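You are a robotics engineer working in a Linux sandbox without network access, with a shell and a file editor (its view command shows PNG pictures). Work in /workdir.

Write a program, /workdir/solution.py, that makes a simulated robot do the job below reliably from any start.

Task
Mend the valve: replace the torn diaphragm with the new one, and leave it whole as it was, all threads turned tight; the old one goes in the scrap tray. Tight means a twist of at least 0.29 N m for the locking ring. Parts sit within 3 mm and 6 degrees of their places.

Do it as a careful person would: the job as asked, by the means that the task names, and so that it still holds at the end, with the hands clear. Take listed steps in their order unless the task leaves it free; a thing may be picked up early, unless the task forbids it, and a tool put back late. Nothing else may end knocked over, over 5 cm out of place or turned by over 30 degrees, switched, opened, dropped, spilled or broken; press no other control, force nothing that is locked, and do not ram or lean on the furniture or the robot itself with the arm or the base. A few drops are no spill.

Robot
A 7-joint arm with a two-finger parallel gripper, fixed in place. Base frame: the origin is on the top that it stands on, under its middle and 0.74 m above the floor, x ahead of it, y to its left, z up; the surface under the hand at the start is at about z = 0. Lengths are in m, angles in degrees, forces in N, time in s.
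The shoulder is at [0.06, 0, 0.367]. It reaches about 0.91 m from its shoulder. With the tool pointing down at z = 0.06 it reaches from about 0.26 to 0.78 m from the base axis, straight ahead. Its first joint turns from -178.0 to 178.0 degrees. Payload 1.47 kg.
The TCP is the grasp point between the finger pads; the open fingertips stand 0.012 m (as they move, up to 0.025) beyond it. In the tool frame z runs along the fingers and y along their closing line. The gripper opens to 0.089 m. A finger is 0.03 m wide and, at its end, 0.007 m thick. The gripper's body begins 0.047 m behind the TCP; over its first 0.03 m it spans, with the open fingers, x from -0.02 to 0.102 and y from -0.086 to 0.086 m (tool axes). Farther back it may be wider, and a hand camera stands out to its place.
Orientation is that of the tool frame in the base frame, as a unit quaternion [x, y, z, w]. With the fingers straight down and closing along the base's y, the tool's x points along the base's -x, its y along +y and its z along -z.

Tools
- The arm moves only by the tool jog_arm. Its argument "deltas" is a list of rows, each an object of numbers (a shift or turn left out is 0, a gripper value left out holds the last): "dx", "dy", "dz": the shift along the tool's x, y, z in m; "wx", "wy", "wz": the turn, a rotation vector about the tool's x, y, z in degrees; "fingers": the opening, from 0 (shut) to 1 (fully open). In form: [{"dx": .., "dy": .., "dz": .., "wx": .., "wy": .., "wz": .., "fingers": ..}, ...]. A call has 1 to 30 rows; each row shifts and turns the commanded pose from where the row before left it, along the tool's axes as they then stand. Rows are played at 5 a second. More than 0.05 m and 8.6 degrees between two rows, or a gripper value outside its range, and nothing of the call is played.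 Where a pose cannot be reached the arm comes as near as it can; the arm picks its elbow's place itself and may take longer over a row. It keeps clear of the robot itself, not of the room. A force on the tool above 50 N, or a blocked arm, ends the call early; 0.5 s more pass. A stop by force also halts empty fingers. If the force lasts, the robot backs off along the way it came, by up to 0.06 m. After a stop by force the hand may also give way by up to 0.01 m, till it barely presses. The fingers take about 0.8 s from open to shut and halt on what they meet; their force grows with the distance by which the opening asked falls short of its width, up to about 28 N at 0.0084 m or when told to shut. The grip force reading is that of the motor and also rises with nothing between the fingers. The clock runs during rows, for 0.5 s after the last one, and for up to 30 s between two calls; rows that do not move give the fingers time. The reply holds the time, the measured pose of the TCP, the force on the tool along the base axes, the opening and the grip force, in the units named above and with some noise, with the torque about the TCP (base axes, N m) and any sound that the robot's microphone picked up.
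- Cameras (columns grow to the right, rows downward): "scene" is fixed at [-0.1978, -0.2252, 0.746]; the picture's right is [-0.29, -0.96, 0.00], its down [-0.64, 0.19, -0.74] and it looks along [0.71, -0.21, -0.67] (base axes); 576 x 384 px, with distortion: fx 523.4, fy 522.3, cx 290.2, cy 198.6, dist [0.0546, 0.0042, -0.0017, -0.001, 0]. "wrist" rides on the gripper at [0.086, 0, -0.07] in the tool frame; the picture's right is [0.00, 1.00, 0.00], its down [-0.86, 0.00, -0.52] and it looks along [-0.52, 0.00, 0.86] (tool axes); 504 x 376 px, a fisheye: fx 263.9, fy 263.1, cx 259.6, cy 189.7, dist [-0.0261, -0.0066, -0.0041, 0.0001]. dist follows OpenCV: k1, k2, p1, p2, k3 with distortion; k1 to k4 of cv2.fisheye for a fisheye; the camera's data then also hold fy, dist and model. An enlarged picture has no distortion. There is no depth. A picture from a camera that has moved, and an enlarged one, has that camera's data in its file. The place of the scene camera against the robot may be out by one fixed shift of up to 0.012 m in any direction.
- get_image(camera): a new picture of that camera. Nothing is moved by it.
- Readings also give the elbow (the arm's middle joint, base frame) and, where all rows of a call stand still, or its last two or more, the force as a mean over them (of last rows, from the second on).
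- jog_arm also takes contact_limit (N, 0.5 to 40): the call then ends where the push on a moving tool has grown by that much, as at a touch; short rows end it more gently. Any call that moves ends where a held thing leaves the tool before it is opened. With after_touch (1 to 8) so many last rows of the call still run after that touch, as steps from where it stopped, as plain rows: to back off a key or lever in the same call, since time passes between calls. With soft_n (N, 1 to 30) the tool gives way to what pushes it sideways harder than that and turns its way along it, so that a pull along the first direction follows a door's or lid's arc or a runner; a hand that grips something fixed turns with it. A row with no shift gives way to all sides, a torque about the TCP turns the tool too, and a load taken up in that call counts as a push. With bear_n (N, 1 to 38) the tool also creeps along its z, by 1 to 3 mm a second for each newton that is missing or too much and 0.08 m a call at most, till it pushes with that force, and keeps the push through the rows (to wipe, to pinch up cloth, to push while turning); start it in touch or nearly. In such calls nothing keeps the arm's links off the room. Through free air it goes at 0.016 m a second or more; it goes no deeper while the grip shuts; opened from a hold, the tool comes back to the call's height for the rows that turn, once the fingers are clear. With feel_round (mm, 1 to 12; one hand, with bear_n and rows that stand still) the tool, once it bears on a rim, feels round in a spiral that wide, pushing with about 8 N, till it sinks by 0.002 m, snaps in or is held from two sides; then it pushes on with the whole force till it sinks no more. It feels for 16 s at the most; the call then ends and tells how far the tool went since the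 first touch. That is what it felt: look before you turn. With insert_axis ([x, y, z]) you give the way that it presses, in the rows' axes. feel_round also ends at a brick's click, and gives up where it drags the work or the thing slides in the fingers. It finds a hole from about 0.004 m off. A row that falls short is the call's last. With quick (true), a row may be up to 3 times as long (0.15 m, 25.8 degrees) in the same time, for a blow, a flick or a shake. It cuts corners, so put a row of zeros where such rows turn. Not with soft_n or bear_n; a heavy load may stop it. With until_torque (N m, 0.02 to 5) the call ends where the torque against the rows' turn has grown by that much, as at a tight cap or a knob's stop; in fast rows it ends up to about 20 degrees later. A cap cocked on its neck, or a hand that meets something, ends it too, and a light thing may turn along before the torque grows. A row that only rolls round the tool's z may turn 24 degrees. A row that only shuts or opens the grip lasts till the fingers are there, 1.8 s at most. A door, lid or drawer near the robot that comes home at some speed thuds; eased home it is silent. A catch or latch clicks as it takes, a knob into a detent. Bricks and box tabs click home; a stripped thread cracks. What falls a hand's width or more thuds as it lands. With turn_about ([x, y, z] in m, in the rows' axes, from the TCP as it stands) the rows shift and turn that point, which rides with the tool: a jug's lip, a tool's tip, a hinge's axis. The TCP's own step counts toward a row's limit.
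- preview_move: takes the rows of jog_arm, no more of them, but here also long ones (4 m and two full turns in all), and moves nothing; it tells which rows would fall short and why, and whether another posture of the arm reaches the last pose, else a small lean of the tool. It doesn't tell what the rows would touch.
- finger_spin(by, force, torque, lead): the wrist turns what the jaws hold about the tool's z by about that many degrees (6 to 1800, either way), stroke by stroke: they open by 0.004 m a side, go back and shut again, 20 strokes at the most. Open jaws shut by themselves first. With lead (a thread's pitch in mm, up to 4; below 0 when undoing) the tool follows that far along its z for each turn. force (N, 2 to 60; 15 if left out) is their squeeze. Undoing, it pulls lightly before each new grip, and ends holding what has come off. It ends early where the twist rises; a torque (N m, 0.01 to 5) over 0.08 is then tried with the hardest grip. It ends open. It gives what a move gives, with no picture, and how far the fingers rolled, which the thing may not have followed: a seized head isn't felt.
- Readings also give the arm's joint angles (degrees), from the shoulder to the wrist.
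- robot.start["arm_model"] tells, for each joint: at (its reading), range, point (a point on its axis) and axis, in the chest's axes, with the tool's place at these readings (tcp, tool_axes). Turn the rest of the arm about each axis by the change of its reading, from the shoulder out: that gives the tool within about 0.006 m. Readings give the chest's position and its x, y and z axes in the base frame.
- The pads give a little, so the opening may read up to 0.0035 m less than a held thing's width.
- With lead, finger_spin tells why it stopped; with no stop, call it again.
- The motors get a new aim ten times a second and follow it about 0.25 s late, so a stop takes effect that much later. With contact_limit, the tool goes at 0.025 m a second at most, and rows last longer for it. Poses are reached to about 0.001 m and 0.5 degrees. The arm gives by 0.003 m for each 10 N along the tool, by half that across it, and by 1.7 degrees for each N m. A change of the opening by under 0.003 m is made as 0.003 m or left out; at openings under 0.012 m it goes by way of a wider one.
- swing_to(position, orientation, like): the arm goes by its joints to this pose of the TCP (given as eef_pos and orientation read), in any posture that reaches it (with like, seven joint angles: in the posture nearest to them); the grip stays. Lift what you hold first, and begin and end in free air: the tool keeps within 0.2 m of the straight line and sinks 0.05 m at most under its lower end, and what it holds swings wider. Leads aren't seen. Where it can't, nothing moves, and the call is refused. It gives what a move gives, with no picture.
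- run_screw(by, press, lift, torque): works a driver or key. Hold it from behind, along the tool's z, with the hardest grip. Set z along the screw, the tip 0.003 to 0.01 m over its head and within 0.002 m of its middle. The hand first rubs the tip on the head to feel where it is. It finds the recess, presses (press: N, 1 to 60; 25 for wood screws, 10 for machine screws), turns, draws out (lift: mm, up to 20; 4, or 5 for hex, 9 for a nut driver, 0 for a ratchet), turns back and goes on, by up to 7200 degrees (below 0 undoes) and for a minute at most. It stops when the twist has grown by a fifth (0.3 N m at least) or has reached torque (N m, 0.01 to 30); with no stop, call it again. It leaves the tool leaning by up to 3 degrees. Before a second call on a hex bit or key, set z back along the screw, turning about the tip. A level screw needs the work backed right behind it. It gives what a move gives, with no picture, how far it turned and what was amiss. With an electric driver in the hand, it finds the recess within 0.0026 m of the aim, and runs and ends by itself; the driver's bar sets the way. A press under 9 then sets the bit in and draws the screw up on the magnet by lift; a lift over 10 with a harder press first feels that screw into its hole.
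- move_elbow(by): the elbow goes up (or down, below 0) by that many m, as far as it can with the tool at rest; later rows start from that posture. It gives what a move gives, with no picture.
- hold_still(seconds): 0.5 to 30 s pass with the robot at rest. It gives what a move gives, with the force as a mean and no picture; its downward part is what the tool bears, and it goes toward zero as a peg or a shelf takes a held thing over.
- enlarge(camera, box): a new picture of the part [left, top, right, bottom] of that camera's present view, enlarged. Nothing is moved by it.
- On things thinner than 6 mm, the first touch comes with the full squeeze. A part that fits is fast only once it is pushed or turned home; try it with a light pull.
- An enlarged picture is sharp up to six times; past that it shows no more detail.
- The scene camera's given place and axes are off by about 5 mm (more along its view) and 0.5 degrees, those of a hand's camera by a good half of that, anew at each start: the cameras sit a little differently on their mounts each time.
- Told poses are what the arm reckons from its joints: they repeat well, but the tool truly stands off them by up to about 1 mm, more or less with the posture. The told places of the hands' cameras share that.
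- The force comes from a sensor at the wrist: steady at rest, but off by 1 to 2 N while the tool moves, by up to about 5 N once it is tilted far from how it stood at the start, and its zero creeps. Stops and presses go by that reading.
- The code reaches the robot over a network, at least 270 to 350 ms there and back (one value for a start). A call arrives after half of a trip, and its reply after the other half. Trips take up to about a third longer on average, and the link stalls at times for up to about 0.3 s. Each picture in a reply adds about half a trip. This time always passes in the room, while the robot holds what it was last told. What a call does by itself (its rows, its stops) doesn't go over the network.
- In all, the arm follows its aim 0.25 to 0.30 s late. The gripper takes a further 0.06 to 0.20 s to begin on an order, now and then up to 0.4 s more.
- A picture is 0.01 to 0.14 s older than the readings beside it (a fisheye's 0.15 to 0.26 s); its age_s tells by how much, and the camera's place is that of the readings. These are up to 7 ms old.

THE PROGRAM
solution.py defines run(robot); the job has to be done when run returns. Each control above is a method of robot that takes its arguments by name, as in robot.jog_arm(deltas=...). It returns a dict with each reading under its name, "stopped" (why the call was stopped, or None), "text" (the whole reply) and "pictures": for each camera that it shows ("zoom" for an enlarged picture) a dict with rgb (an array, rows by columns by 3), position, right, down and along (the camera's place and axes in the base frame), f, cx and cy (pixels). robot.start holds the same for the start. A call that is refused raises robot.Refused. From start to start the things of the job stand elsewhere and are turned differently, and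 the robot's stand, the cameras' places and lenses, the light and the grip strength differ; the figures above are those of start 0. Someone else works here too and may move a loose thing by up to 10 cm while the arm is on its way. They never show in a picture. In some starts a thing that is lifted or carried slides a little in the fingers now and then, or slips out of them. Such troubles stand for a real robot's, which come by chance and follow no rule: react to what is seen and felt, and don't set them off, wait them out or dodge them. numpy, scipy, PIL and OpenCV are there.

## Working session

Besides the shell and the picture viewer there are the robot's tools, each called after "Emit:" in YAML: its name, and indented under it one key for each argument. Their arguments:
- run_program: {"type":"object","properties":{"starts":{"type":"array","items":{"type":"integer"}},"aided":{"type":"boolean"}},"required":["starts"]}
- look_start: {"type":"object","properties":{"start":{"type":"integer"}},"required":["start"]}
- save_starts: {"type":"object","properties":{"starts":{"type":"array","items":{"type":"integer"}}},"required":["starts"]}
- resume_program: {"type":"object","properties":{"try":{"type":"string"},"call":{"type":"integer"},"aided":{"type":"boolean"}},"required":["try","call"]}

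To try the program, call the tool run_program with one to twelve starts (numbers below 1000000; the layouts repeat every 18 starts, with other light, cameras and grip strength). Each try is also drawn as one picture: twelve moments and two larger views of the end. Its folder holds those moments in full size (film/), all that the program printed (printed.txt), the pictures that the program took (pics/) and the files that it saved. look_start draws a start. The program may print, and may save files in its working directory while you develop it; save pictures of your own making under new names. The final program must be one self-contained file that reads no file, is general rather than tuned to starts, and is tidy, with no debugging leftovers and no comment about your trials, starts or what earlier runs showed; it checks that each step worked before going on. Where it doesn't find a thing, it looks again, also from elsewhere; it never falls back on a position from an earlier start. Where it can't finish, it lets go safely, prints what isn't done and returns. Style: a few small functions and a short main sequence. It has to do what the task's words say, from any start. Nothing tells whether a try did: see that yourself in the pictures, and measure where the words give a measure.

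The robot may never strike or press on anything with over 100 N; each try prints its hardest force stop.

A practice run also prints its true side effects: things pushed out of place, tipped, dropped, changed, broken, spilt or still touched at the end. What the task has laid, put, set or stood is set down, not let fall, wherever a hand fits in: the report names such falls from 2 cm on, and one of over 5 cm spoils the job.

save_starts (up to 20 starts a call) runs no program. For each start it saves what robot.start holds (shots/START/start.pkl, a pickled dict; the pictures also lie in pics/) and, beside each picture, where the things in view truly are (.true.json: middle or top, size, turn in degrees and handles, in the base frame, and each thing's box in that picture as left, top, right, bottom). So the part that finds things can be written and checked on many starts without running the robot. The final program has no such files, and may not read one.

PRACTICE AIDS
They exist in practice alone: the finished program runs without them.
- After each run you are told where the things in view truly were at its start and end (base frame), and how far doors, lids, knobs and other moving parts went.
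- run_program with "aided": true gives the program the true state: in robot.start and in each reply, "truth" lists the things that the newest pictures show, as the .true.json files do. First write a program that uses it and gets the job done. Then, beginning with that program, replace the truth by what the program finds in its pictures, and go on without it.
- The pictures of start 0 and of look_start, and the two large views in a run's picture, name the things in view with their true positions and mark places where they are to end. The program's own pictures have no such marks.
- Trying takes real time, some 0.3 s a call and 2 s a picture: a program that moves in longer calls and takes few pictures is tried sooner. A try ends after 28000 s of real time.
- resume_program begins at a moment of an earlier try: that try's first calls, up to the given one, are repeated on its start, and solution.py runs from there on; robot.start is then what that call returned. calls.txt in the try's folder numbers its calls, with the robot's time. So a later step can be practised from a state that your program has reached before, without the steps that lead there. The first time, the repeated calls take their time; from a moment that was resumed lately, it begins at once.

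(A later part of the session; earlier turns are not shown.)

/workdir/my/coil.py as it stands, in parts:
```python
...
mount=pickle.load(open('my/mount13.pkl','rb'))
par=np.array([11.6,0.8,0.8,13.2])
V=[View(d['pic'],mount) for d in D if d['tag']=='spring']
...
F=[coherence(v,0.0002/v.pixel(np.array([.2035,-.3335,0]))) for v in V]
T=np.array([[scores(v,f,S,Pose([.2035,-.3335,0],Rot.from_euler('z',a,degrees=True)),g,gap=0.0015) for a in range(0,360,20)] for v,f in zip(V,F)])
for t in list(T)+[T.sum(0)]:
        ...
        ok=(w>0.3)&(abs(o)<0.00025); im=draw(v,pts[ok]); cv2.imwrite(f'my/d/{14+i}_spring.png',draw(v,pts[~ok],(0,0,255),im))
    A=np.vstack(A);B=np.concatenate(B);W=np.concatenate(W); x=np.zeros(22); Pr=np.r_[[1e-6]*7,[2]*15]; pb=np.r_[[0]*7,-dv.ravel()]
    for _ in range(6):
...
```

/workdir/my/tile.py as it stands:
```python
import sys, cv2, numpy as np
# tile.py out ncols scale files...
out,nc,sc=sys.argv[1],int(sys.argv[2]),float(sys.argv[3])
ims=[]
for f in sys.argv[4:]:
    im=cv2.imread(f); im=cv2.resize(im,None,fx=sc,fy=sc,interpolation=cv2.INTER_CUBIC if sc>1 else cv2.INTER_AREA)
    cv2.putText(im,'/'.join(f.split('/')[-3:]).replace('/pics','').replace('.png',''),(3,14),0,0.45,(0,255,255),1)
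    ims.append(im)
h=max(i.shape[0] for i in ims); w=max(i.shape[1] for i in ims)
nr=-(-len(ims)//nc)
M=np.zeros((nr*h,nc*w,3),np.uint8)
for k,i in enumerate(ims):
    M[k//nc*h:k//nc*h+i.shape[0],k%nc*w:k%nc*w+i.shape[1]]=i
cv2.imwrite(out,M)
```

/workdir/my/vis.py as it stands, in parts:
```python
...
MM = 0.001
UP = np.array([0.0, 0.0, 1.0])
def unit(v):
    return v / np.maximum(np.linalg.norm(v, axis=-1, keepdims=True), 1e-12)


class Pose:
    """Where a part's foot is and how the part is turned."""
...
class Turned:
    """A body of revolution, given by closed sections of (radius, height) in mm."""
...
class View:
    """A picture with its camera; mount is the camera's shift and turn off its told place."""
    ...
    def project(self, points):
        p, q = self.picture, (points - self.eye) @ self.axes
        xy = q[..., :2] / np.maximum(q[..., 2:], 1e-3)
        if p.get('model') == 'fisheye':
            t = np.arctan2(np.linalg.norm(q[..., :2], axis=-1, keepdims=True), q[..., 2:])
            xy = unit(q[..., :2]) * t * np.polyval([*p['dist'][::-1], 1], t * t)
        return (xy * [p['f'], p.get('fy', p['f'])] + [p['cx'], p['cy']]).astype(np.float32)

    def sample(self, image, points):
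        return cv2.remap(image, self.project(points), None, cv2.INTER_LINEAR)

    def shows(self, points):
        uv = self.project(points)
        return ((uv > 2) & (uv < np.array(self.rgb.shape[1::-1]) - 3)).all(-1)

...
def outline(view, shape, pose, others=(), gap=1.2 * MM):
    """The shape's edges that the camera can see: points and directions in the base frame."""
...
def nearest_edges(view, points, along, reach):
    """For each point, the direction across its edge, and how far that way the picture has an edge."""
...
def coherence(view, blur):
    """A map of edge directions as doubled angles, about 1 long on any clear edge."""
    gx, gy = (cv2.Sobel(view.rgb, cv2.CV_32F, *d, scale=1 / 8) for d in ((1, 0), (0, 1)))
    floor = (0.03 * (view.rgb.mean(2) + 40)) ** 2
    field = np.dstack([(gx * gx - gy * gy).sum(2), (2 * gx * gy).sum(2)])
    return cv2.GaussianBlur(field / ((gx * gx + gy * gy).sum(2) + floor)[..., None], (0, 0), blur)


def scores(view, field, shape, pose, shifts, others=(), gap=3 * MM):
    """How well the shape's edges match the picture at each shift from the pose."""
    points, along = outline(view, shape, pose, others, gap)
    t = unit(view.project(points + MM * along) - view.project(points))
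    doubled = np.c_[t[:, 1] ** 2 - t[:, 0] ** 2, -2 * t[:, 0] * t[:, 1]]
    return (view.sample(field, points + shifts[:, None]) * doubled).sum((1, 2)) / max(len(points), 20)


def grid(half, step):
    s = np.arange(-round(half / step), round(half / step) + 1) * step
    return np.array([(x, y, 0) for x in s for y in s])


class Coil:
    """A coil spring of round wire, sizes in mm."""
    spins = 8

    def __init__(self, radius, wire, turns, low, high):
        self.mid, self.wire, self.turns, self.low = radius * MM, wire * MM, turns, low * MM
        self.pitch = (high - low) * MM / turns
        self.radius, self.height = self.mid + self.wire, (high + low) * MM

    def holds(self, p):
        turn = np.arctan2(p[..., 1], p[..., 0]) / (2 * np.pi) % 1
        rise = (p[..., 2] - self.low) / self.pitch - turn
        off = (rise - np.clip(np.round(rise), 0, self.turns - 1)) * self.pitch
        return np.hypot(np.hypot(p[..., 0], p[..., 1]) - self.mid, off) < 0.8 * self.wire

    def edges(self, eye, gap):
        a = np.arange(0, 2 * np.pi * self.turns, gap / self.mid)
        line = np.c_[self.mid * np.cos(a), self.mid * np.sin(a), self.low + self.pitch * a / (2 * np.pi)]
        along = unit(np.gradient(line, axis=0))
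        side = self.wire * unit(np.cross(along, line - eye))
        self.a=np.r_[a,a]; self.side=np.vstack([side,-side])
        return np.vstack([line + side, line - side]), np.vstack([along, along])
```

View /workdir/my/t.png

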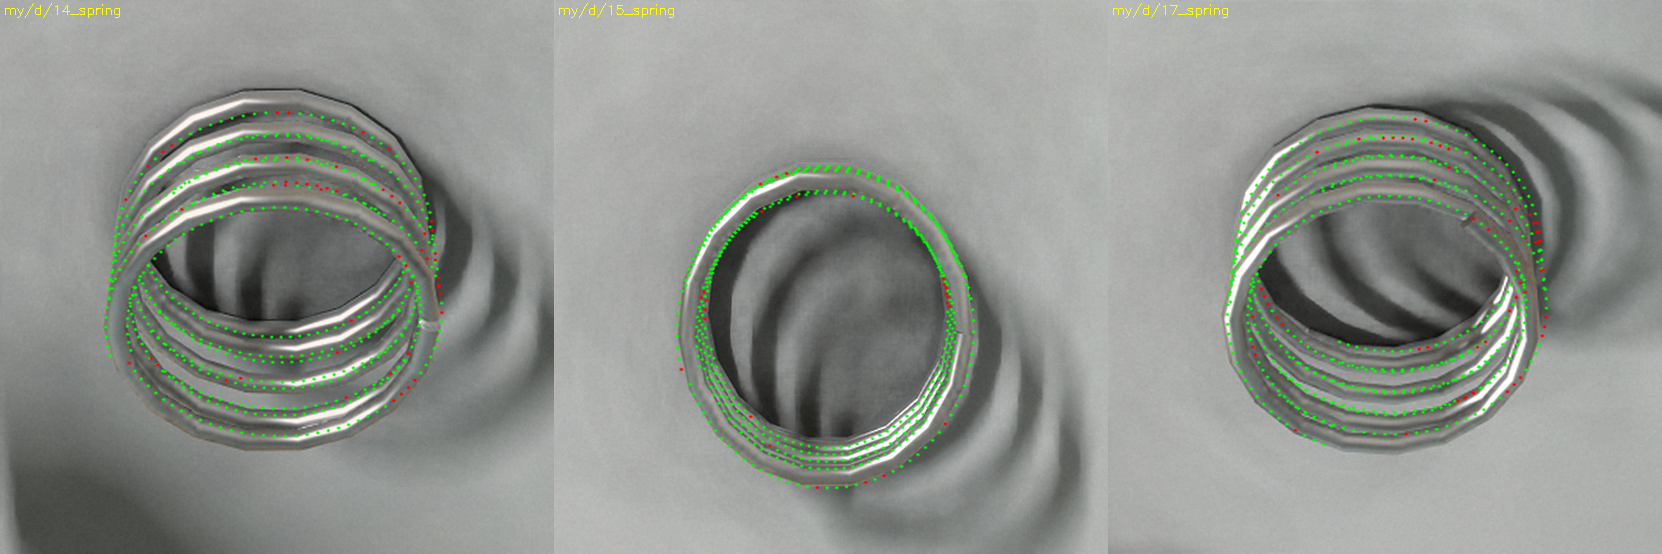

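```bash
cd /workdir && python3 - <<'E'
s=open('my/vis.py').read()
s=s[:s.index('class Coil')]+'''class Coil(Turned):
    """A coil spring: a tube whose edges are those of its two flat end turns."""

    def __init__(self, radius, wire, low, high):
        a, b = radius - 0.6 * wire, radius + 0.6 * wire
        super().__init__([(a, low), (b, low), (b, high), (a, high)])
        self.mid, self.wire, self.ends = radius * MM, wire * MM, (low * MM, high * MM)

    def edges(self, eye, gap):
        a = np.arange(0, 2 * np.pi, gap / self.mid)
        line = np.vstack([np.c_[self.mid * np.cos(a), self.mid * np.sin(a), 0 * a + z] for z in self.ends])
        along = unit(np.cross(UP, line))
        side = self.wire * unit(np.cross(along, line - eye))
        self.a=np.r_[0*a,0*a+1,0*a,0*a+1]*8*np.pi; self.side=np.vstack([side,-side])
        return np.vstack([line + side, line - side]), np.vstack([along, along])
'''
open('my/vis.py','w').write(s)
s=open('my/coil.py').read()
s=s.replace("4,*par","*par").replace("range(0,360,20)","[0]").replace("[11.6,0.8,0.8,13.2]","[11.5,0.9,0.9,13.1]").replace("Pr=np.r_[[1e-6]*7","Pr=np.r_[[1e-3]*7")
open('my/coil.py','w').write(s)
E
python3 my/coil.py;  python3 my/tile.py my/t.png 3 1.1 my/d/{14,16,17}_spring.png
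```

```text
0 [-0.3  0.3  0. ] 0.47 [0.47]
0 [0.6 1.2 0. ] 0.52 [0.52]
0 [0.  0.3 0. ] 0.47 [0.47]
0 [0.  0.9 0. ] 0.5 [0.5]
0 [-0.3  0.3  0. ] 0.46 [0.46]
0 [-0.3  0.3  0. ] 2.3 [2.3]
[11.39  0.83  0.78 12.98] [ 203.34 -333.15    0.  ] 0.0 0.17453539658163209
[11.35  0.81  0.63 12.94] [ 203.45 -333.11    0.  ] 0.0 0.12191075438749976
[11.33  0.8   0.58 12.93] [ 203.5  -333.09    0.  ] 0.0 0.09938637413142715
[11.32  0.79  0.6  12.97] [ 203.51 -333.1     0.  ] 0.0 0.08521421841578558
[11.3   0.79  0.63 12.99] [ 203.52 -333.1     0.  ] 0.0 0.08058916864683852
[11.29  0.79  0.68 13.03] [ 203.52 -333.13    0.  ] 0.0 0.07371047195192659
[11.27  0.79  0.73 13.07] [ 203.52 -333.14    0.  ] 0.0 0.06737363230513438
[11.26  0.8   0.76 13.08] [ 203.51 -333.15    0.  ] 0.0 0.06644539803346561
[11.26  0.8   0.76 13.08] [ 203.51 -333.15    0.  ] 0.0 0.0636254342225584
[11.26  0.8   0.76 13.08] [ 203.51 -333.15    0.  ] 0.0 0.06300812833615055
[[-0.1  -0.03 -0.03]
 [ 0.08  0.17  0.01]
 [-0.13 -0.03 -0.03]
 [ 0.2  -0.02  0.11]
 [-0.06 -0.08 -0.07]]
```

View /workdir/my/t.png

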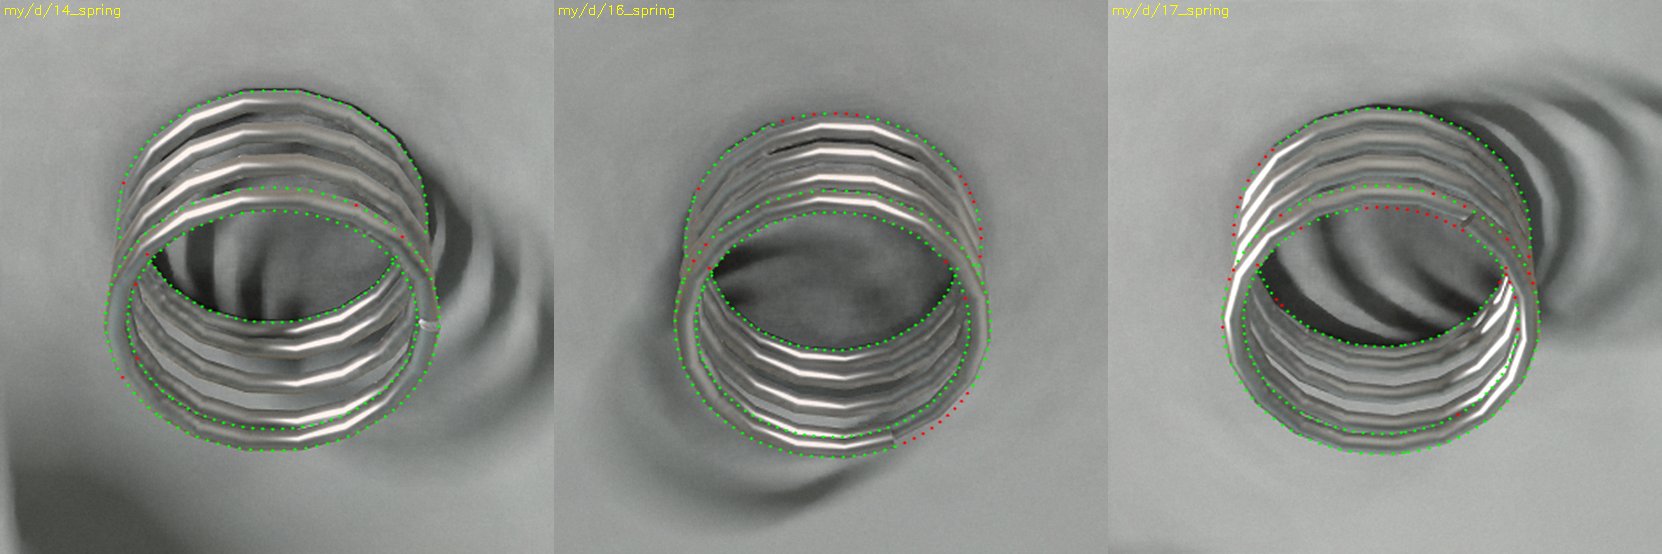

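```bash
cd /workdir && ls runs/012_start0 runs/012_start0/pics runs/006_start13/pics runs/005_start13/pics runs/013_start9/pics; cat runs/012_start0/pics/*wrist.json | head -c 900; python3 - <<'E'
import pickle,json,numpy as np
for i in range(18):
    s=pickle.load(open(f'shots/{i}/start.pkl','rb')); c=s['pictures']['scene']; w=s['pictures']['wrist']
    a=c['position']-c['along']*c['position'][2]/c['along'][2]
    T={}
    for k in ('scene','wrist'):
        for t in json.load(open(f'shots/{i}/pics/000_{k}.true.json'))['things']: T.setdefault(t['name'],[np.array(t.get('centre',t.get('top')))[:2],''])[1]+=k[0]
    f=lambda n:(str((T[n][0]-a[:2]).round(2))+T[n][1]) if n in T else None
    from scipy.spatial.transform import Rotation as Rot
    R=Rot.from_quat(s['orientation']).inv()
    print(i,'aim',a[:2].round(2),'V',f('locking ring'),'new',f('new diaphragm'),'tray',f('valve scrap'),'cam',c['position'].round(2),'tcp',np.round(s['eef_pos'],2),R.apply(w['position']-s['eef_pos']).round(3),R.apply(w['along']).round(3),w['f'])
E
```

```text
runs/005_start13/pics:
052_scene.json
052_scene.png
055_wrist.json
055_wrist.png
062_wrist.json
062_wrist.png
063_zoom.json
063_zoom.png
066_wrist.json
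066_wrist.png
067_zoom.json
067_zoom.png
068_zoom.json
068_zoom.png
072_wrist.json
072_wrist.png
073_zoom.json
073_zoom.png
075_zoom.json
075_zoom.png
082_wrist.json
082_wrist.png
083_zoom.json
083_zoom.png
085_wrist.json
085_wrist.png
086_zoom.json
086_zoom.png
087_zoom.json
087_zoom.png

runs/006_start13/pics:
087_scene.json
087_scene.png
092_wrist.json
092_wrist.png
093_zoom.json
093_zoom.png
094_zoom.json
094_zoom.png
101_wrist.json
101_wrist.png
102_zoom.json
102_zoom.png
103_zoom.json
103_zoom.png
107_wrist.json
107_wrist.png
108_zoom.json
108_zoom.png
109_zoom.json
109_zoom.png
114_wrist.json
114_wrist.png
115_zoom.json
115_zoom.png
116_zoom.json
116_zoom.png
123_wrist.json
123_wrist.png
124_zoom.json
124_zoom.png
125_zoom.json
125_zoom.png
128_wrist.json
128_wrist.png
129_zoom.json
129_zoom.png
130_zoom.json
130_zoom.png
136_wrist.json
136_wrist.png
137_zoom.json
137_zoom.png
138_zoom.json
138_zoom.png
145_wrist.json
145_wrist.png
146_zoom.json
146_zoom.png
147_zoom.json
147_zoom.png
150_wrist.json
150_wrist.png
151_zoom.json
151_zoom.png
152_zoom.json
152_zoom.png

runs/012_start0:
calls.txt
film
film.png
pics
printed.txt
solution.py

runs/012_start0/pics:
000_scene.json
000_scene.png
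000_wrist.json
000_wrist.png
003_wrist.json
003_wrist.png
122_wrist.json
122_wrist.png

runs/013_start9/pics:
000_scene.json
000_scene.png
000_wrist.json
000_wrist.png
004_wrist.json
004_wrist.png
121_wrist.json
121_wrist.png
248_scene.json
248_scene.png
249_wrist.json
249_wrist.png
{"position": [0.1146, -0.4885, 0.4551], "right": [-0.0007, 1.0, -0.0001], "down": [0.8557, 0.0006, 0.5174], "along": [0.5174, 0.0002, -0.8557], "f": 263.9, "cx": 259.6, "cy": 189.7, "fy": 263.1, "dist": [-0.0261, -0.0066, -0.0041, 0.0001], "model": "fisheye", "age_s": 0.216}{"position": [0.2637, -0.3443, 0.4694], "right": [-0.7083, 0.7059, -0.0038], "down": [0.6041, 0.6089, 0.5142], "along": [0.3653, 0.362, -0.8577], "f": 263.9, "cx": 259.6, "cy": 189.7, "fy": 263.1, "dist": [-0.0261, -0.0066, -0.0041, 0.0001], "model": "fisheye", "age_s": 0.22}{"position": [0.3136, -0.2937, 0.2196], "right": [-0.7091, 0.7051, 0.0016], "down": [0.6031, 0.6053, 0.5196], "along": [0.3654, 0.3694, -0.8544], "f": 263.9, "cx": 259.6, "cy": 189.7, "fy": 263.1, "dist": [-0.0261, -0.0066, -0.0041, 0.0001], "model": "fisheye", "age_s": 0.222}0 aim [ 0.6  -0.46] V [-0.22  0.23]sw new [-0.19  0.03]sw tray [-0.01  0.09]sw cam [-0.2  -0.23  0.75] tcp [ 0.2  -0.49  0.39] [ 0.086  0.001 -0.069] [-0.517  0.     0.856] 263.9
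1 aim [ 0.43 -0.22] V [0.05 0.02]sw new [ 0.02 -0.11]sw tray [ 0.19 -0.19]sw cam [ 0.73 -0.74  0.84] tcp [ 0.27 -0.35  0.33] [ 0.086  0.    -0.069] [-0.517 -0.001  0.856] 263.9
2 aim [ 0.28 -0.37] V [0.1  0.07]sw new [-0.01 -0.01]sw tray [ 0.28 -0.15]sw cam [ 0.58 -0.91  0.89] tcp [0.38 0.01 0.37] [ 0.086  0.001 -0.069] [-0.517  0.     0.856] 263.9
3 aim [ 0.74 -0.29] V [-0.36  0.13]sw new [-0.42  0.06]sw tray [-0.25 -0.09]sw cam [-0.29 -0.36  0.59] tcp [ 0.41 -0.21  0.35] [ 0.086  0.001 -0.069] [-0.517  0.     0.856] 263.9
4 aim [ 0.48 -0.26] V [-0.   -0.01]sw new [ 0.02 -0.29]sw tray [ 0.21 -0.15]sw cam [ 0.49 -0.94  0.85] tcp [ 0.39 -0.35  0.29] [ 0.086  0.001 -0.069] [-0.516 -0.001  0.856] 263.9
5 aim [ 0.43 -0.03] V [ 0.05 -0.24]sw new [ 0.11 -0.42]sw tray [ 0.26 -0.38]sw cam [ 0.65 -1.4   0.76] tcp [ 0.41 -0.23  0.36] [ 0.086  0.    -0.069] [-0.517  0.     0.856] 263.9
6 aim [ 0.29 -0.18] V [ 0.15 -0.05]sw new [ 0.15 -0.21]sw tray [ 0.31 -0.18]sw cam [ 0.83 -0.83  0.66] tcp [ 0.52 -0.01  0.29] [ 0.086  0.001 -0.069] [-0.516  0.001  0.857] 263.9
7 aim [ 0.33 -0.2 ] V [0.08 0.  ]sw new [ 0.19 -0.23]sw tray [ 0.29 -0.14]sw cam [ 0.65 -0.76  0.83] tcp [0.38 0.07 0.38] [ 0.086  0.001 -0.069] [-0.516  0.     0.856] 263.9
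8 aim [ 0.27 -0.1 ] V [ 0.14 -0.1 ]sw new [ 0.26 -0.27]sw tray [ 0.09 -0.21]sw cam [ 0.58 -0.85  0.72] tcp [ 0.36 -0.27  0.36] [ 0.086  0.001 -0.069] [-0.518 -0.002  0.856] 263.9
9 aim [ 0.45 -0.16] V [-0.04 -0.04]sw new [-0.09 -0.21]sw tray [ 0.17 -0.18]sw cam [ 0.25 -0.78  0.88] tcp [0.5  0.01 0.34] [ 0.086  0.001 -0.07 ] [-0.516 -0.     0.857] 263.9
10 aim [ 0.63 -0.45] V [-0.29  0.18]sw new [-0.21 -0.03]sw tray [-0.08  0.04]sw cam [-0.28 -0.2   0.68] tcp [ 0.48 -0.2   0.38] [ 0.086  0.    -0.069] [-0.519  0.002  0.855] 263.9
11 aim [ 0.51 -0.11] V [-0.03 -0.16]sw new [-0.01 -0.33]sw tray [ 0.19 -0.3 ]sw cam [ 0.4  -0.99  0.77] tcp [ 0.46 -0.06  0.29] [ 0.086  0.001 -0.069] [-0.516 -0.     0.856] 263.9
12 aim [ 0.56 -0.39] V [-0.18  0.23]sw new [-0.2 -0. ]sw tray [0.03 0.09]sw cam [-0.14 -0.16  0.82] tcp [ 0.42 -0.12  0.33] [ 0.086  0.001 -0.069] [-0.518 -0.001  0.856] 263.9
13 aim [ 0.29 -0.07] V [ 0.01 -0.17]sw new [ 0.13 -0.12]sw tray [ 0.23 -0.31]sw cam [ 0.49 -0.92  0.62] tcp [ 0.13 -0.33  0.38] [ 0.086  0.    -0.069] [-0.515 -0.001  0.857] 263.9
14 aim [ 0.81 -0.4 ] V [-0.4  0.2]sw new [-0.45  0.04]sw tray [-0.25  0.09]sw cam [-0.33 -0.19  0.59] tcp [ 0.44 -0.03  0.32] [ 0.086  0.001 -0.069] [-0.519 -0.002  0.855] 263.9
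15 aim [ 0.33 -0.16] V [ 0.12 -0.15]sw new [ 0.12 -0.36]sw tray [ 0.33 -0.29]sw cam [ 0.62 -1.4   0.87] tcp [ 0.11 -0.46  0.3 ] [ 0.086  0.001 -0.07 ] [-0.516  0.001  0.856] 263.9
16 aim [ 0.36 -0.27] V [ 0.01 -0.1 ]sw new [ 0.13 -0.1 ]sw tray [ 0.23 -0.24]sw cam [ 0.44 -1.01  0.76] tcp [ 0.42 -0.2   0.36] [ 0.086  0.    -0.069] [-0.517  0.     0.856] 263.9
17 aim [ 0.43 -0.24] V [ 0.05 -0.03]sw new [ 0.09 -0.19]sw tray [ 0.2  -0.25]sw cam [ 0.49 -0.95  0.82] tcp [ 0.23 -0.32  0.35] [ 0.086  0.001 -0.069] [-0.516 -0.     0.857] 263.9
```

```bash
cd /workdir && cat >> my/vis.py <<'E'


def refine(view, shape, pose, slack, others=(), reaches=(1.2, 0.8, 0.5, 0.4)):
    """Draw the shape's edges onto the picture's. slack is how far the pose may give: sideways and
    upward in mm, and in tilt in degrees. Returns the pose and the share of its edges that were found."""
    stiff = 1 / np.array([slack[0] * MM] * 2 + [slack[1] * MM] + [np.radians(slack[2])] * 2) ** 2
    pixel, moved = view.pixel(pose.foot), np.zeros(5)
    for reach in reaches:
        reach = max(reach * MM, reach * 3 * pixel)
        points, along = outline(view, shape, pose, others)
        if len(points) < 20:
            return pose, 0.0
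        across, offset, weight = nearest_edges(view, points, along, reach)
        slopes = np.c_[across, np.cross(points - pose.foot, across)[:, :2]]
        step = np.zeros(5)
        for _ in range(5):
            fits = weight / (1 + ((offset - slopes @ step) / (0.5 * reach)) ** 2) ** 2
            w = slopes.T * fits * 40 / len(points) / (0.25 * reach) ** 2
            step = np.linalg.solve(w @ slopes + np.diag(stiff), w @ offset - stiff * moved)
        moved += step
        pose = Pose(pose.foot + step[:3], Rot.from_rotvec([*step[3:], 0]) * pose.rot)
    return pose, float(np.mean(weight * (abs(offset - slopes @ step) < 0.5 * reach)))


def raised(section, z):
    return [(r, h + z) for r, h in section]

BODY = [(0, -4), (25.3, -4), (25.3, 6), (22.4, 6), (21.4, 5), (21.4, 0), (9, 0), (6.9, 0), (0, 0)]
DIAPHRAGM = [(0, 0), (20.55, 0), (20.55, 4), (6, 4), (6, 20.45), (4.5, 22), (0, 22)]
PLATE = [(6.3, 0), (19.45, 0), (19.45, 3), (9, 3), (9, 14), (6.3, 14)]
RING = [(27, 0), (28.5, 0), (28.5, 23), (27.5, 24), (20.9, 24), (20.9, 15), (27, 15)]
BONNET = [(0, 0), (25.35, 0), (25.35, 5), (20, 5), (19, 17), (16, 20), (12.95, 20), (12.95, 25.5), (12.95, 33.9),
          (12.95, 39.4), (11.45, 41), (5, 41), (1.9, 41), (0, 41)]
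WHOLE = Turned(raised(BONNET, 6), raised(RING, -4))
E
cat > my/t1.py <<'E'
import sys; sys.path.insert(0,'my')
from vis import *
import json,glob,time,pickle
def load(f):
    c=json.load(open(f[:-4]+'.json')); c={k:(np.array(v) if isinstance(v,list) else v) for k,v in c.items()}; c['rgb']=cv2.imread(f)[...,::-1].copy(); return c
def draw(v,pts,col=(0,255,0),im=None):
    im=v.picture['rgb'][...,::-1].copy() if im is None else im
    for u in v.project(pts): cv2.circle(im,tuple(np.round(u*16).astype(int)),12,col,-1,cv2.LINE_AA,4)
    return im
def scan(v,S,c,half,tile=0.06,n=5):
    step=0.002; f=coherence(v,max(0.001/v.pixel(c),0.3)); g=grid(tile/2,step); out=[]
    for t in grid(half,tile)+c:
        if not v.shows(t): continue
        s=scores(v,f,S,Pose(t),g); out.append((s.max(),t+g[s.argmax()]))
    out.sort(key=lambda q:-q[0]); return out[:n]
if __name__=='__main__':
  for d in sorted(glob.glob('runs/01[23]_*')):
    i=int(d.split('start')[1])%18
    T={t['name']:np.array(t.get('centre',t.get('top'))) for t in json.load(open(f'shots/{i}/pics/000_scene.true.json'))['things']}
    V=T['locking ring']*[1,1,0]+[0,0,.066]; N=T['new diaphragm']*[1,1,0]
    fs=sorted(glob.glob(d+'/pics/*wrist.png')); o=f'{i} '; t0=time.time()
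    for f,S,X in [(d+'/pics/000_scene.png',WHOLE,V),(fs[0],WHOLE,V),(fs[1],WHOLE,V),(fs[1],Turned(DIAPHRAGM),N)]:
        v=View(load(f),np.zeros(6)); c=np.array([.45,-.25,X[2]])
        r=scan(v,S,c,0.36,n=3)
        o+=' | '+' '.join(f"{'*' if np.linalg.norm(p-X)<0.02 else ''}{s:.2f}/{refine(v,S,Pose(p),(5,3,.1))[1]:.2f}" for s,p in r)
    print(o,round(time.time()-t0,1))
E
python3 my/t1.py
```

```text
0  | *0.61/0.61 0.33/0.17 0.24/0.29 | *0.58/0.42 0.37/0.14 0.32/0.36 | *0.67/0.53 0.47/0.15 *0.32/0.28 | *0.88/0.86 0.72/0.49 0.57/0.47 18.2
1  | *0.57/0.55 *0.53/0.56 0.47/0.15 | *0.37/0.43 0.28/0.40 0.28/0.40 | *0.67/0.57 *0.60/0.57 0.47/0.16 | *0.85/0.91 0.69/0.50 0.43/0.35 17.6
2  | *0.63/0.58 0.38/0.18 0.37/0.18 | *0.54/0.62 0.31/0.34 0.28/0.34 | *0.66/0.51 0.49/0.19 0.27/0.22 | *0.94/0.88 0.72/0.54 0.54/0.48 17.4
3  | *0.59/0.65 *0.56/0.65 0.26/0.15 | *0.66/0.52 *0.53/0.51 0.47/0.18 | *0.65/0.46 *0.57/0.46 0.46/0.15 | *0.93/0.90 0.70/0.49 0.58/0.43 17.5
4  | *0.62/0.60 *0.52/0.60 0.48/0.17 | *0.59/0.59 *0.58/0.59 0.23/0.11 | *0.65/0.53 *0.56/0.53 0.46/0.16 | *0.87/0.83 0.70/0.48 0.56/0.28 17.7
5  | 0.58/0.52 0.29/0.17 0.28/0.27 | *0.61/0.55 *0.61/0.55 0.29/0.13 | *0.69/0.54 *0.66/0.54 0.39/0.17 | *0.88/0.92 *0.88/0.92 0.74/0.54 18.7
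10  | *0.59/0.62 0.29/0.34 0.28/0.34 | *0.63/0.40 0.35/0.16 *0.35/0.25 | *0.66/0.52 *0.47/0.38 0.40/0.15 | *0.85/0.87 0.68/0.46 *0.67/0.87 17.9
11  | *0.63/0.57 *0.53/0.57 0.31/0.16 | *0.59/0.64 *0.51/0.64 *0.34/0.34 | *0.65/0.52 *0.61/0.53 0.43/0.18 | *0.89/0.89 0.70/0.46 0.57/0.58 17.7
12  | *0.61/0.54 *0.56/0.54 0.40/0.17 | *0.66/0.49 *0.61/0.49 0.34/0.23 | *0.63/0.42 *0.54/0.42 0.52/0.13 | *0.87/0.77 0.70/0.55 *0.60/0.78 18.0
14  | *0.52/0.59 *0.52/0.59 0.27/0.16 | *0.64/0.52 0.32/0.22 *0.28/0.30 | *0.66/0.48 0.50/0.15 *0.30/0.24 | *0.90/0.85 *0.80/0.85 0.72/0.48 17.0
15  | *0.63/0.51 0.34/0.20 0.32/0.19 | *0.51/0.50 0.30/0.22 0.29/0.32 | *0.68/0.52 0.45/0.15 0.44/0.15 | *0.86/0.79 0.72/0.49 *0.71/0.78 19.4
16  | *0.59/0.56 0.31/0.19 0.29/0.19 | *0.64/0.55 0.39/0.20 0.32/0.20 | *0.64/0.50 0.36/0.23 0.27/0.19 | *0.87/0.95 0.70/0.44 0.58/0.57 19.7
17  | *0.64/0.57 0.45/0.15 0.27/0.15 | *0.55/0.53 *0.55/0.53 0.32/0.34 | *0.67/0.52 *0.66/0.52 0.40/0.14 | *0.88/0.87 0.72/0.46 0.56/0.58 20.1
0  | 0.61/0.45 0.49/0.17 0.46/0.41 | *0.68/0.57 0.38/0.15 *0.30/0.30 | *0.67/0.57 0.44/0.14 *0.33/0.26 | *0.89/0.88 0.71/0.53 0.55/0.40 19.5
6  | *0.48/0.53 *0.36/0.53 0.29/0.15 | *0.63/0.67 *0.29/0.32 0.23/0.22 | *0.62/0.55 0.48/0.18 0.42/0.18 | *0.90/0.89 *0.85/0.89 0.69/0.54 16.1
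7  | *0.59/0.52 *0.54/0.52 0.49/0.16 | *0.62/0.61 0.32/0.13 0.31/0.13 | *0.67/0.53 0.44/0.18 0.41/0.17 | *0.86/0.92 0.72/0.49 0.55/0.56 17.9
8  | *0.56/0.58 0.35/0.18 0.32/0.18 | *0.66/0.48 0.37/0.13 0.36/0.12 | *0.69/0.51 0.43/0.15 0.42/0.16 | *0.85/0.83 0.72/0.53 0.57/0.43 17.8
9  | *0.65/0.54 *0.64/0.54 0.44/0.12 | *0.61/0.55 *0.40/0.24 0.30/0.26 | *0.68/0.46 0.56/0.14 *0.33/0.24 | *0.91/0.75 0.70/0.49 0.57/0.62 16.4
```

```bash
cd /workdir && cat > my/t2.py <<'E'
exec(open('my/t1.py').read().split("if __name__")[0])
def sheet(c,half,step):
    s=np.arange(-round(half/step),round(half/step)+1)*step
    return np.dstack([*np.meshgrid(s,s),np.zeros((len(s),len(s)))])+c
ims=[]
for d in sorted(glob.glob('runs/01[23]_*')):
    i=int(d.split('start')[1])%18
    J=json.load(open(f'shots/{i}/pics/000_scene.true.json'))['things']
    T={t['name']:np.array(t.get('centre',t.get('top'))) for t in J}
    V=T['locking ring']*[1,1,0]
    fs=sorted(glob.glob(d+'/pics/*wrist.png')); v=View(load(fs[1]),np.zeros(6))
    cells=sheet(V+[0,0,.012],0.5,0.002); col=v.sample(v.rgb,cells); r,g,b=np.moveaxis(col,2,0)
    o=f'{i} '
    for cnt in cv2.findContours(((r>2*g+5)&(r>1.6*b)).astype(np.uint8),cv2.RETR_EXTERNAL,cv2.CHAIN_APPROX_SIMPLE)[0]:
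        (x,y),sz,a=cv2.minAreaRect(cnt)
        if min(sz)>10: o+=f" {((cells[0,0]+[x*.002,y*.002,0]-T['valve scrap'])[:2]*1000).round()} {np.round(sz)*2} {a:.0f}/{[t['yaw'] for t in J if 'scrap' in t['name']][0]%90:.0f} {col[int(y),int(x)].round()}"
    for f in fs[:2]:
        v=View(load(f),np.zeros(6)); A=np.radians(np.arange(0,180,2)); u=np.c_[np.cos(A),np.sin(A),0*A]
        s=np.r_[np.arange(.055,.1,.004),-np.arange(.055,.1,.004)]
        c=v.sample(v.rgb,V+[0,0,.042]+u[:,None]*s[:,None]).min(2).mean(1)
        side=np.cross(UP,u)
        k=[v.sample(v.rgb,V+[0,0,.042]+u[:,None]*s[:,None]+side[:,None]*q).min(2).mean(1) for q in (-.02,.02)]
        g_=v.sample(v.rgb,V+[0,0,.042]+u[:,None]*np.r_[np.arange(.032,.046,.002),-np.arange(.032,.046,.002)][:,None]); g_=((g_[...,1]-g_[...,0])/(g_.sum(2)+30)).mean(1)
        o+=f' pipe {2*c.argmax()} {2*(2*c-k[0]-k[1]).argmax()} {2*g_.argmax()}'
    print(o); ims.append(cv2.resize(col[::-1,:,::-1].astype(np.uint8),(300,300),interpolation=cv2.INTER_AREA))
cv2.imwrite('my/t.png',np.vstack([np.hstack(ims[k:k+6]) for k in (0,6,12)]))
E
python3 my/t2.py
```

```text
0  [-3. -2.] [100. 132.] 45/45 [136.  51.  46.] pipe 136 136 138 pipe 136 138 138
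1  [-1. -3.] [ 98. 132.] 39/40 [126.  48.  39.] pipe 124 124 46 pipe 136 136 140
2  [-0.  1.] [102. 132.] 29/29 [158.  55.  43.] pipe 136 134 134 pipe 130 132 142
3  [ 6. -2.] [130. 100.] 20/20 [160.  61.  53.] pipe 132 134 146 pipe 132 134 144
4  [-1.  1.] [102. 132.] 45/45 [140.  50.  42.] pipe 130 132 138 pipe 138 138 138
5  [ 4. -3.] [102. 132.] 45/45 [192.  70.  58.] pipe 130 134 126 pipe 132 134 140
10  [ 4. -2.] [102. 132.] 45/45 [175.  65.  53.] pipe 64 130 124 pipe 132 132 142
11  [ 7. -3.] [104. 134.] 45/45 [150.  50.  39.] pipe 140 138 142 pipe 132 134 142
12  [0. 0.] [ 98. 128.] 45/45 [156.  61.  54.] pipe 132 134 152 pipe 138 138 144
14  [ 3. -0.] [130. 100.] 51/52 [163.  61.  53.] pipe 132 132 144 pipe 132 134 138
15  [2. 3.] [102. 132.] 45/45 [153.  54.  46.] pipe 130 130 144 pipe 132 134 144
16  [1. 0.] [102. 132.] 45/45 [169.  64.  56.] pipe 130 132 130 pipe 140 136 146
17  [3. 0.] [130. 100.] 23/24 [125.  48.  44.] pipe 130 130 164 pipe 130 134 146
0  [ 0. -5.] [100. 132.] 45/45 [168.  64.  57.] pipe 138 138 144 pipe 136 134 130
6  [-2. -1.] [100. 134.] 54/53 [106.  38.  28.] pipe 132 132 118 pipe 134 134 134
7  [6. 1.] [ 98. 132.] 45/45 [139.  52.  47.] pipe 138 136 142 pipe 132 136 142
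8  [1. 3.] [104. 130.] 32/32 [144.  55.  45.] pipe 132 134 138 pipe 130 132 142
9  [1. 6.] [104. 132.] 45/45 [148.  50.  37.] pipe 136 136 136 pipe 132 136 148
```

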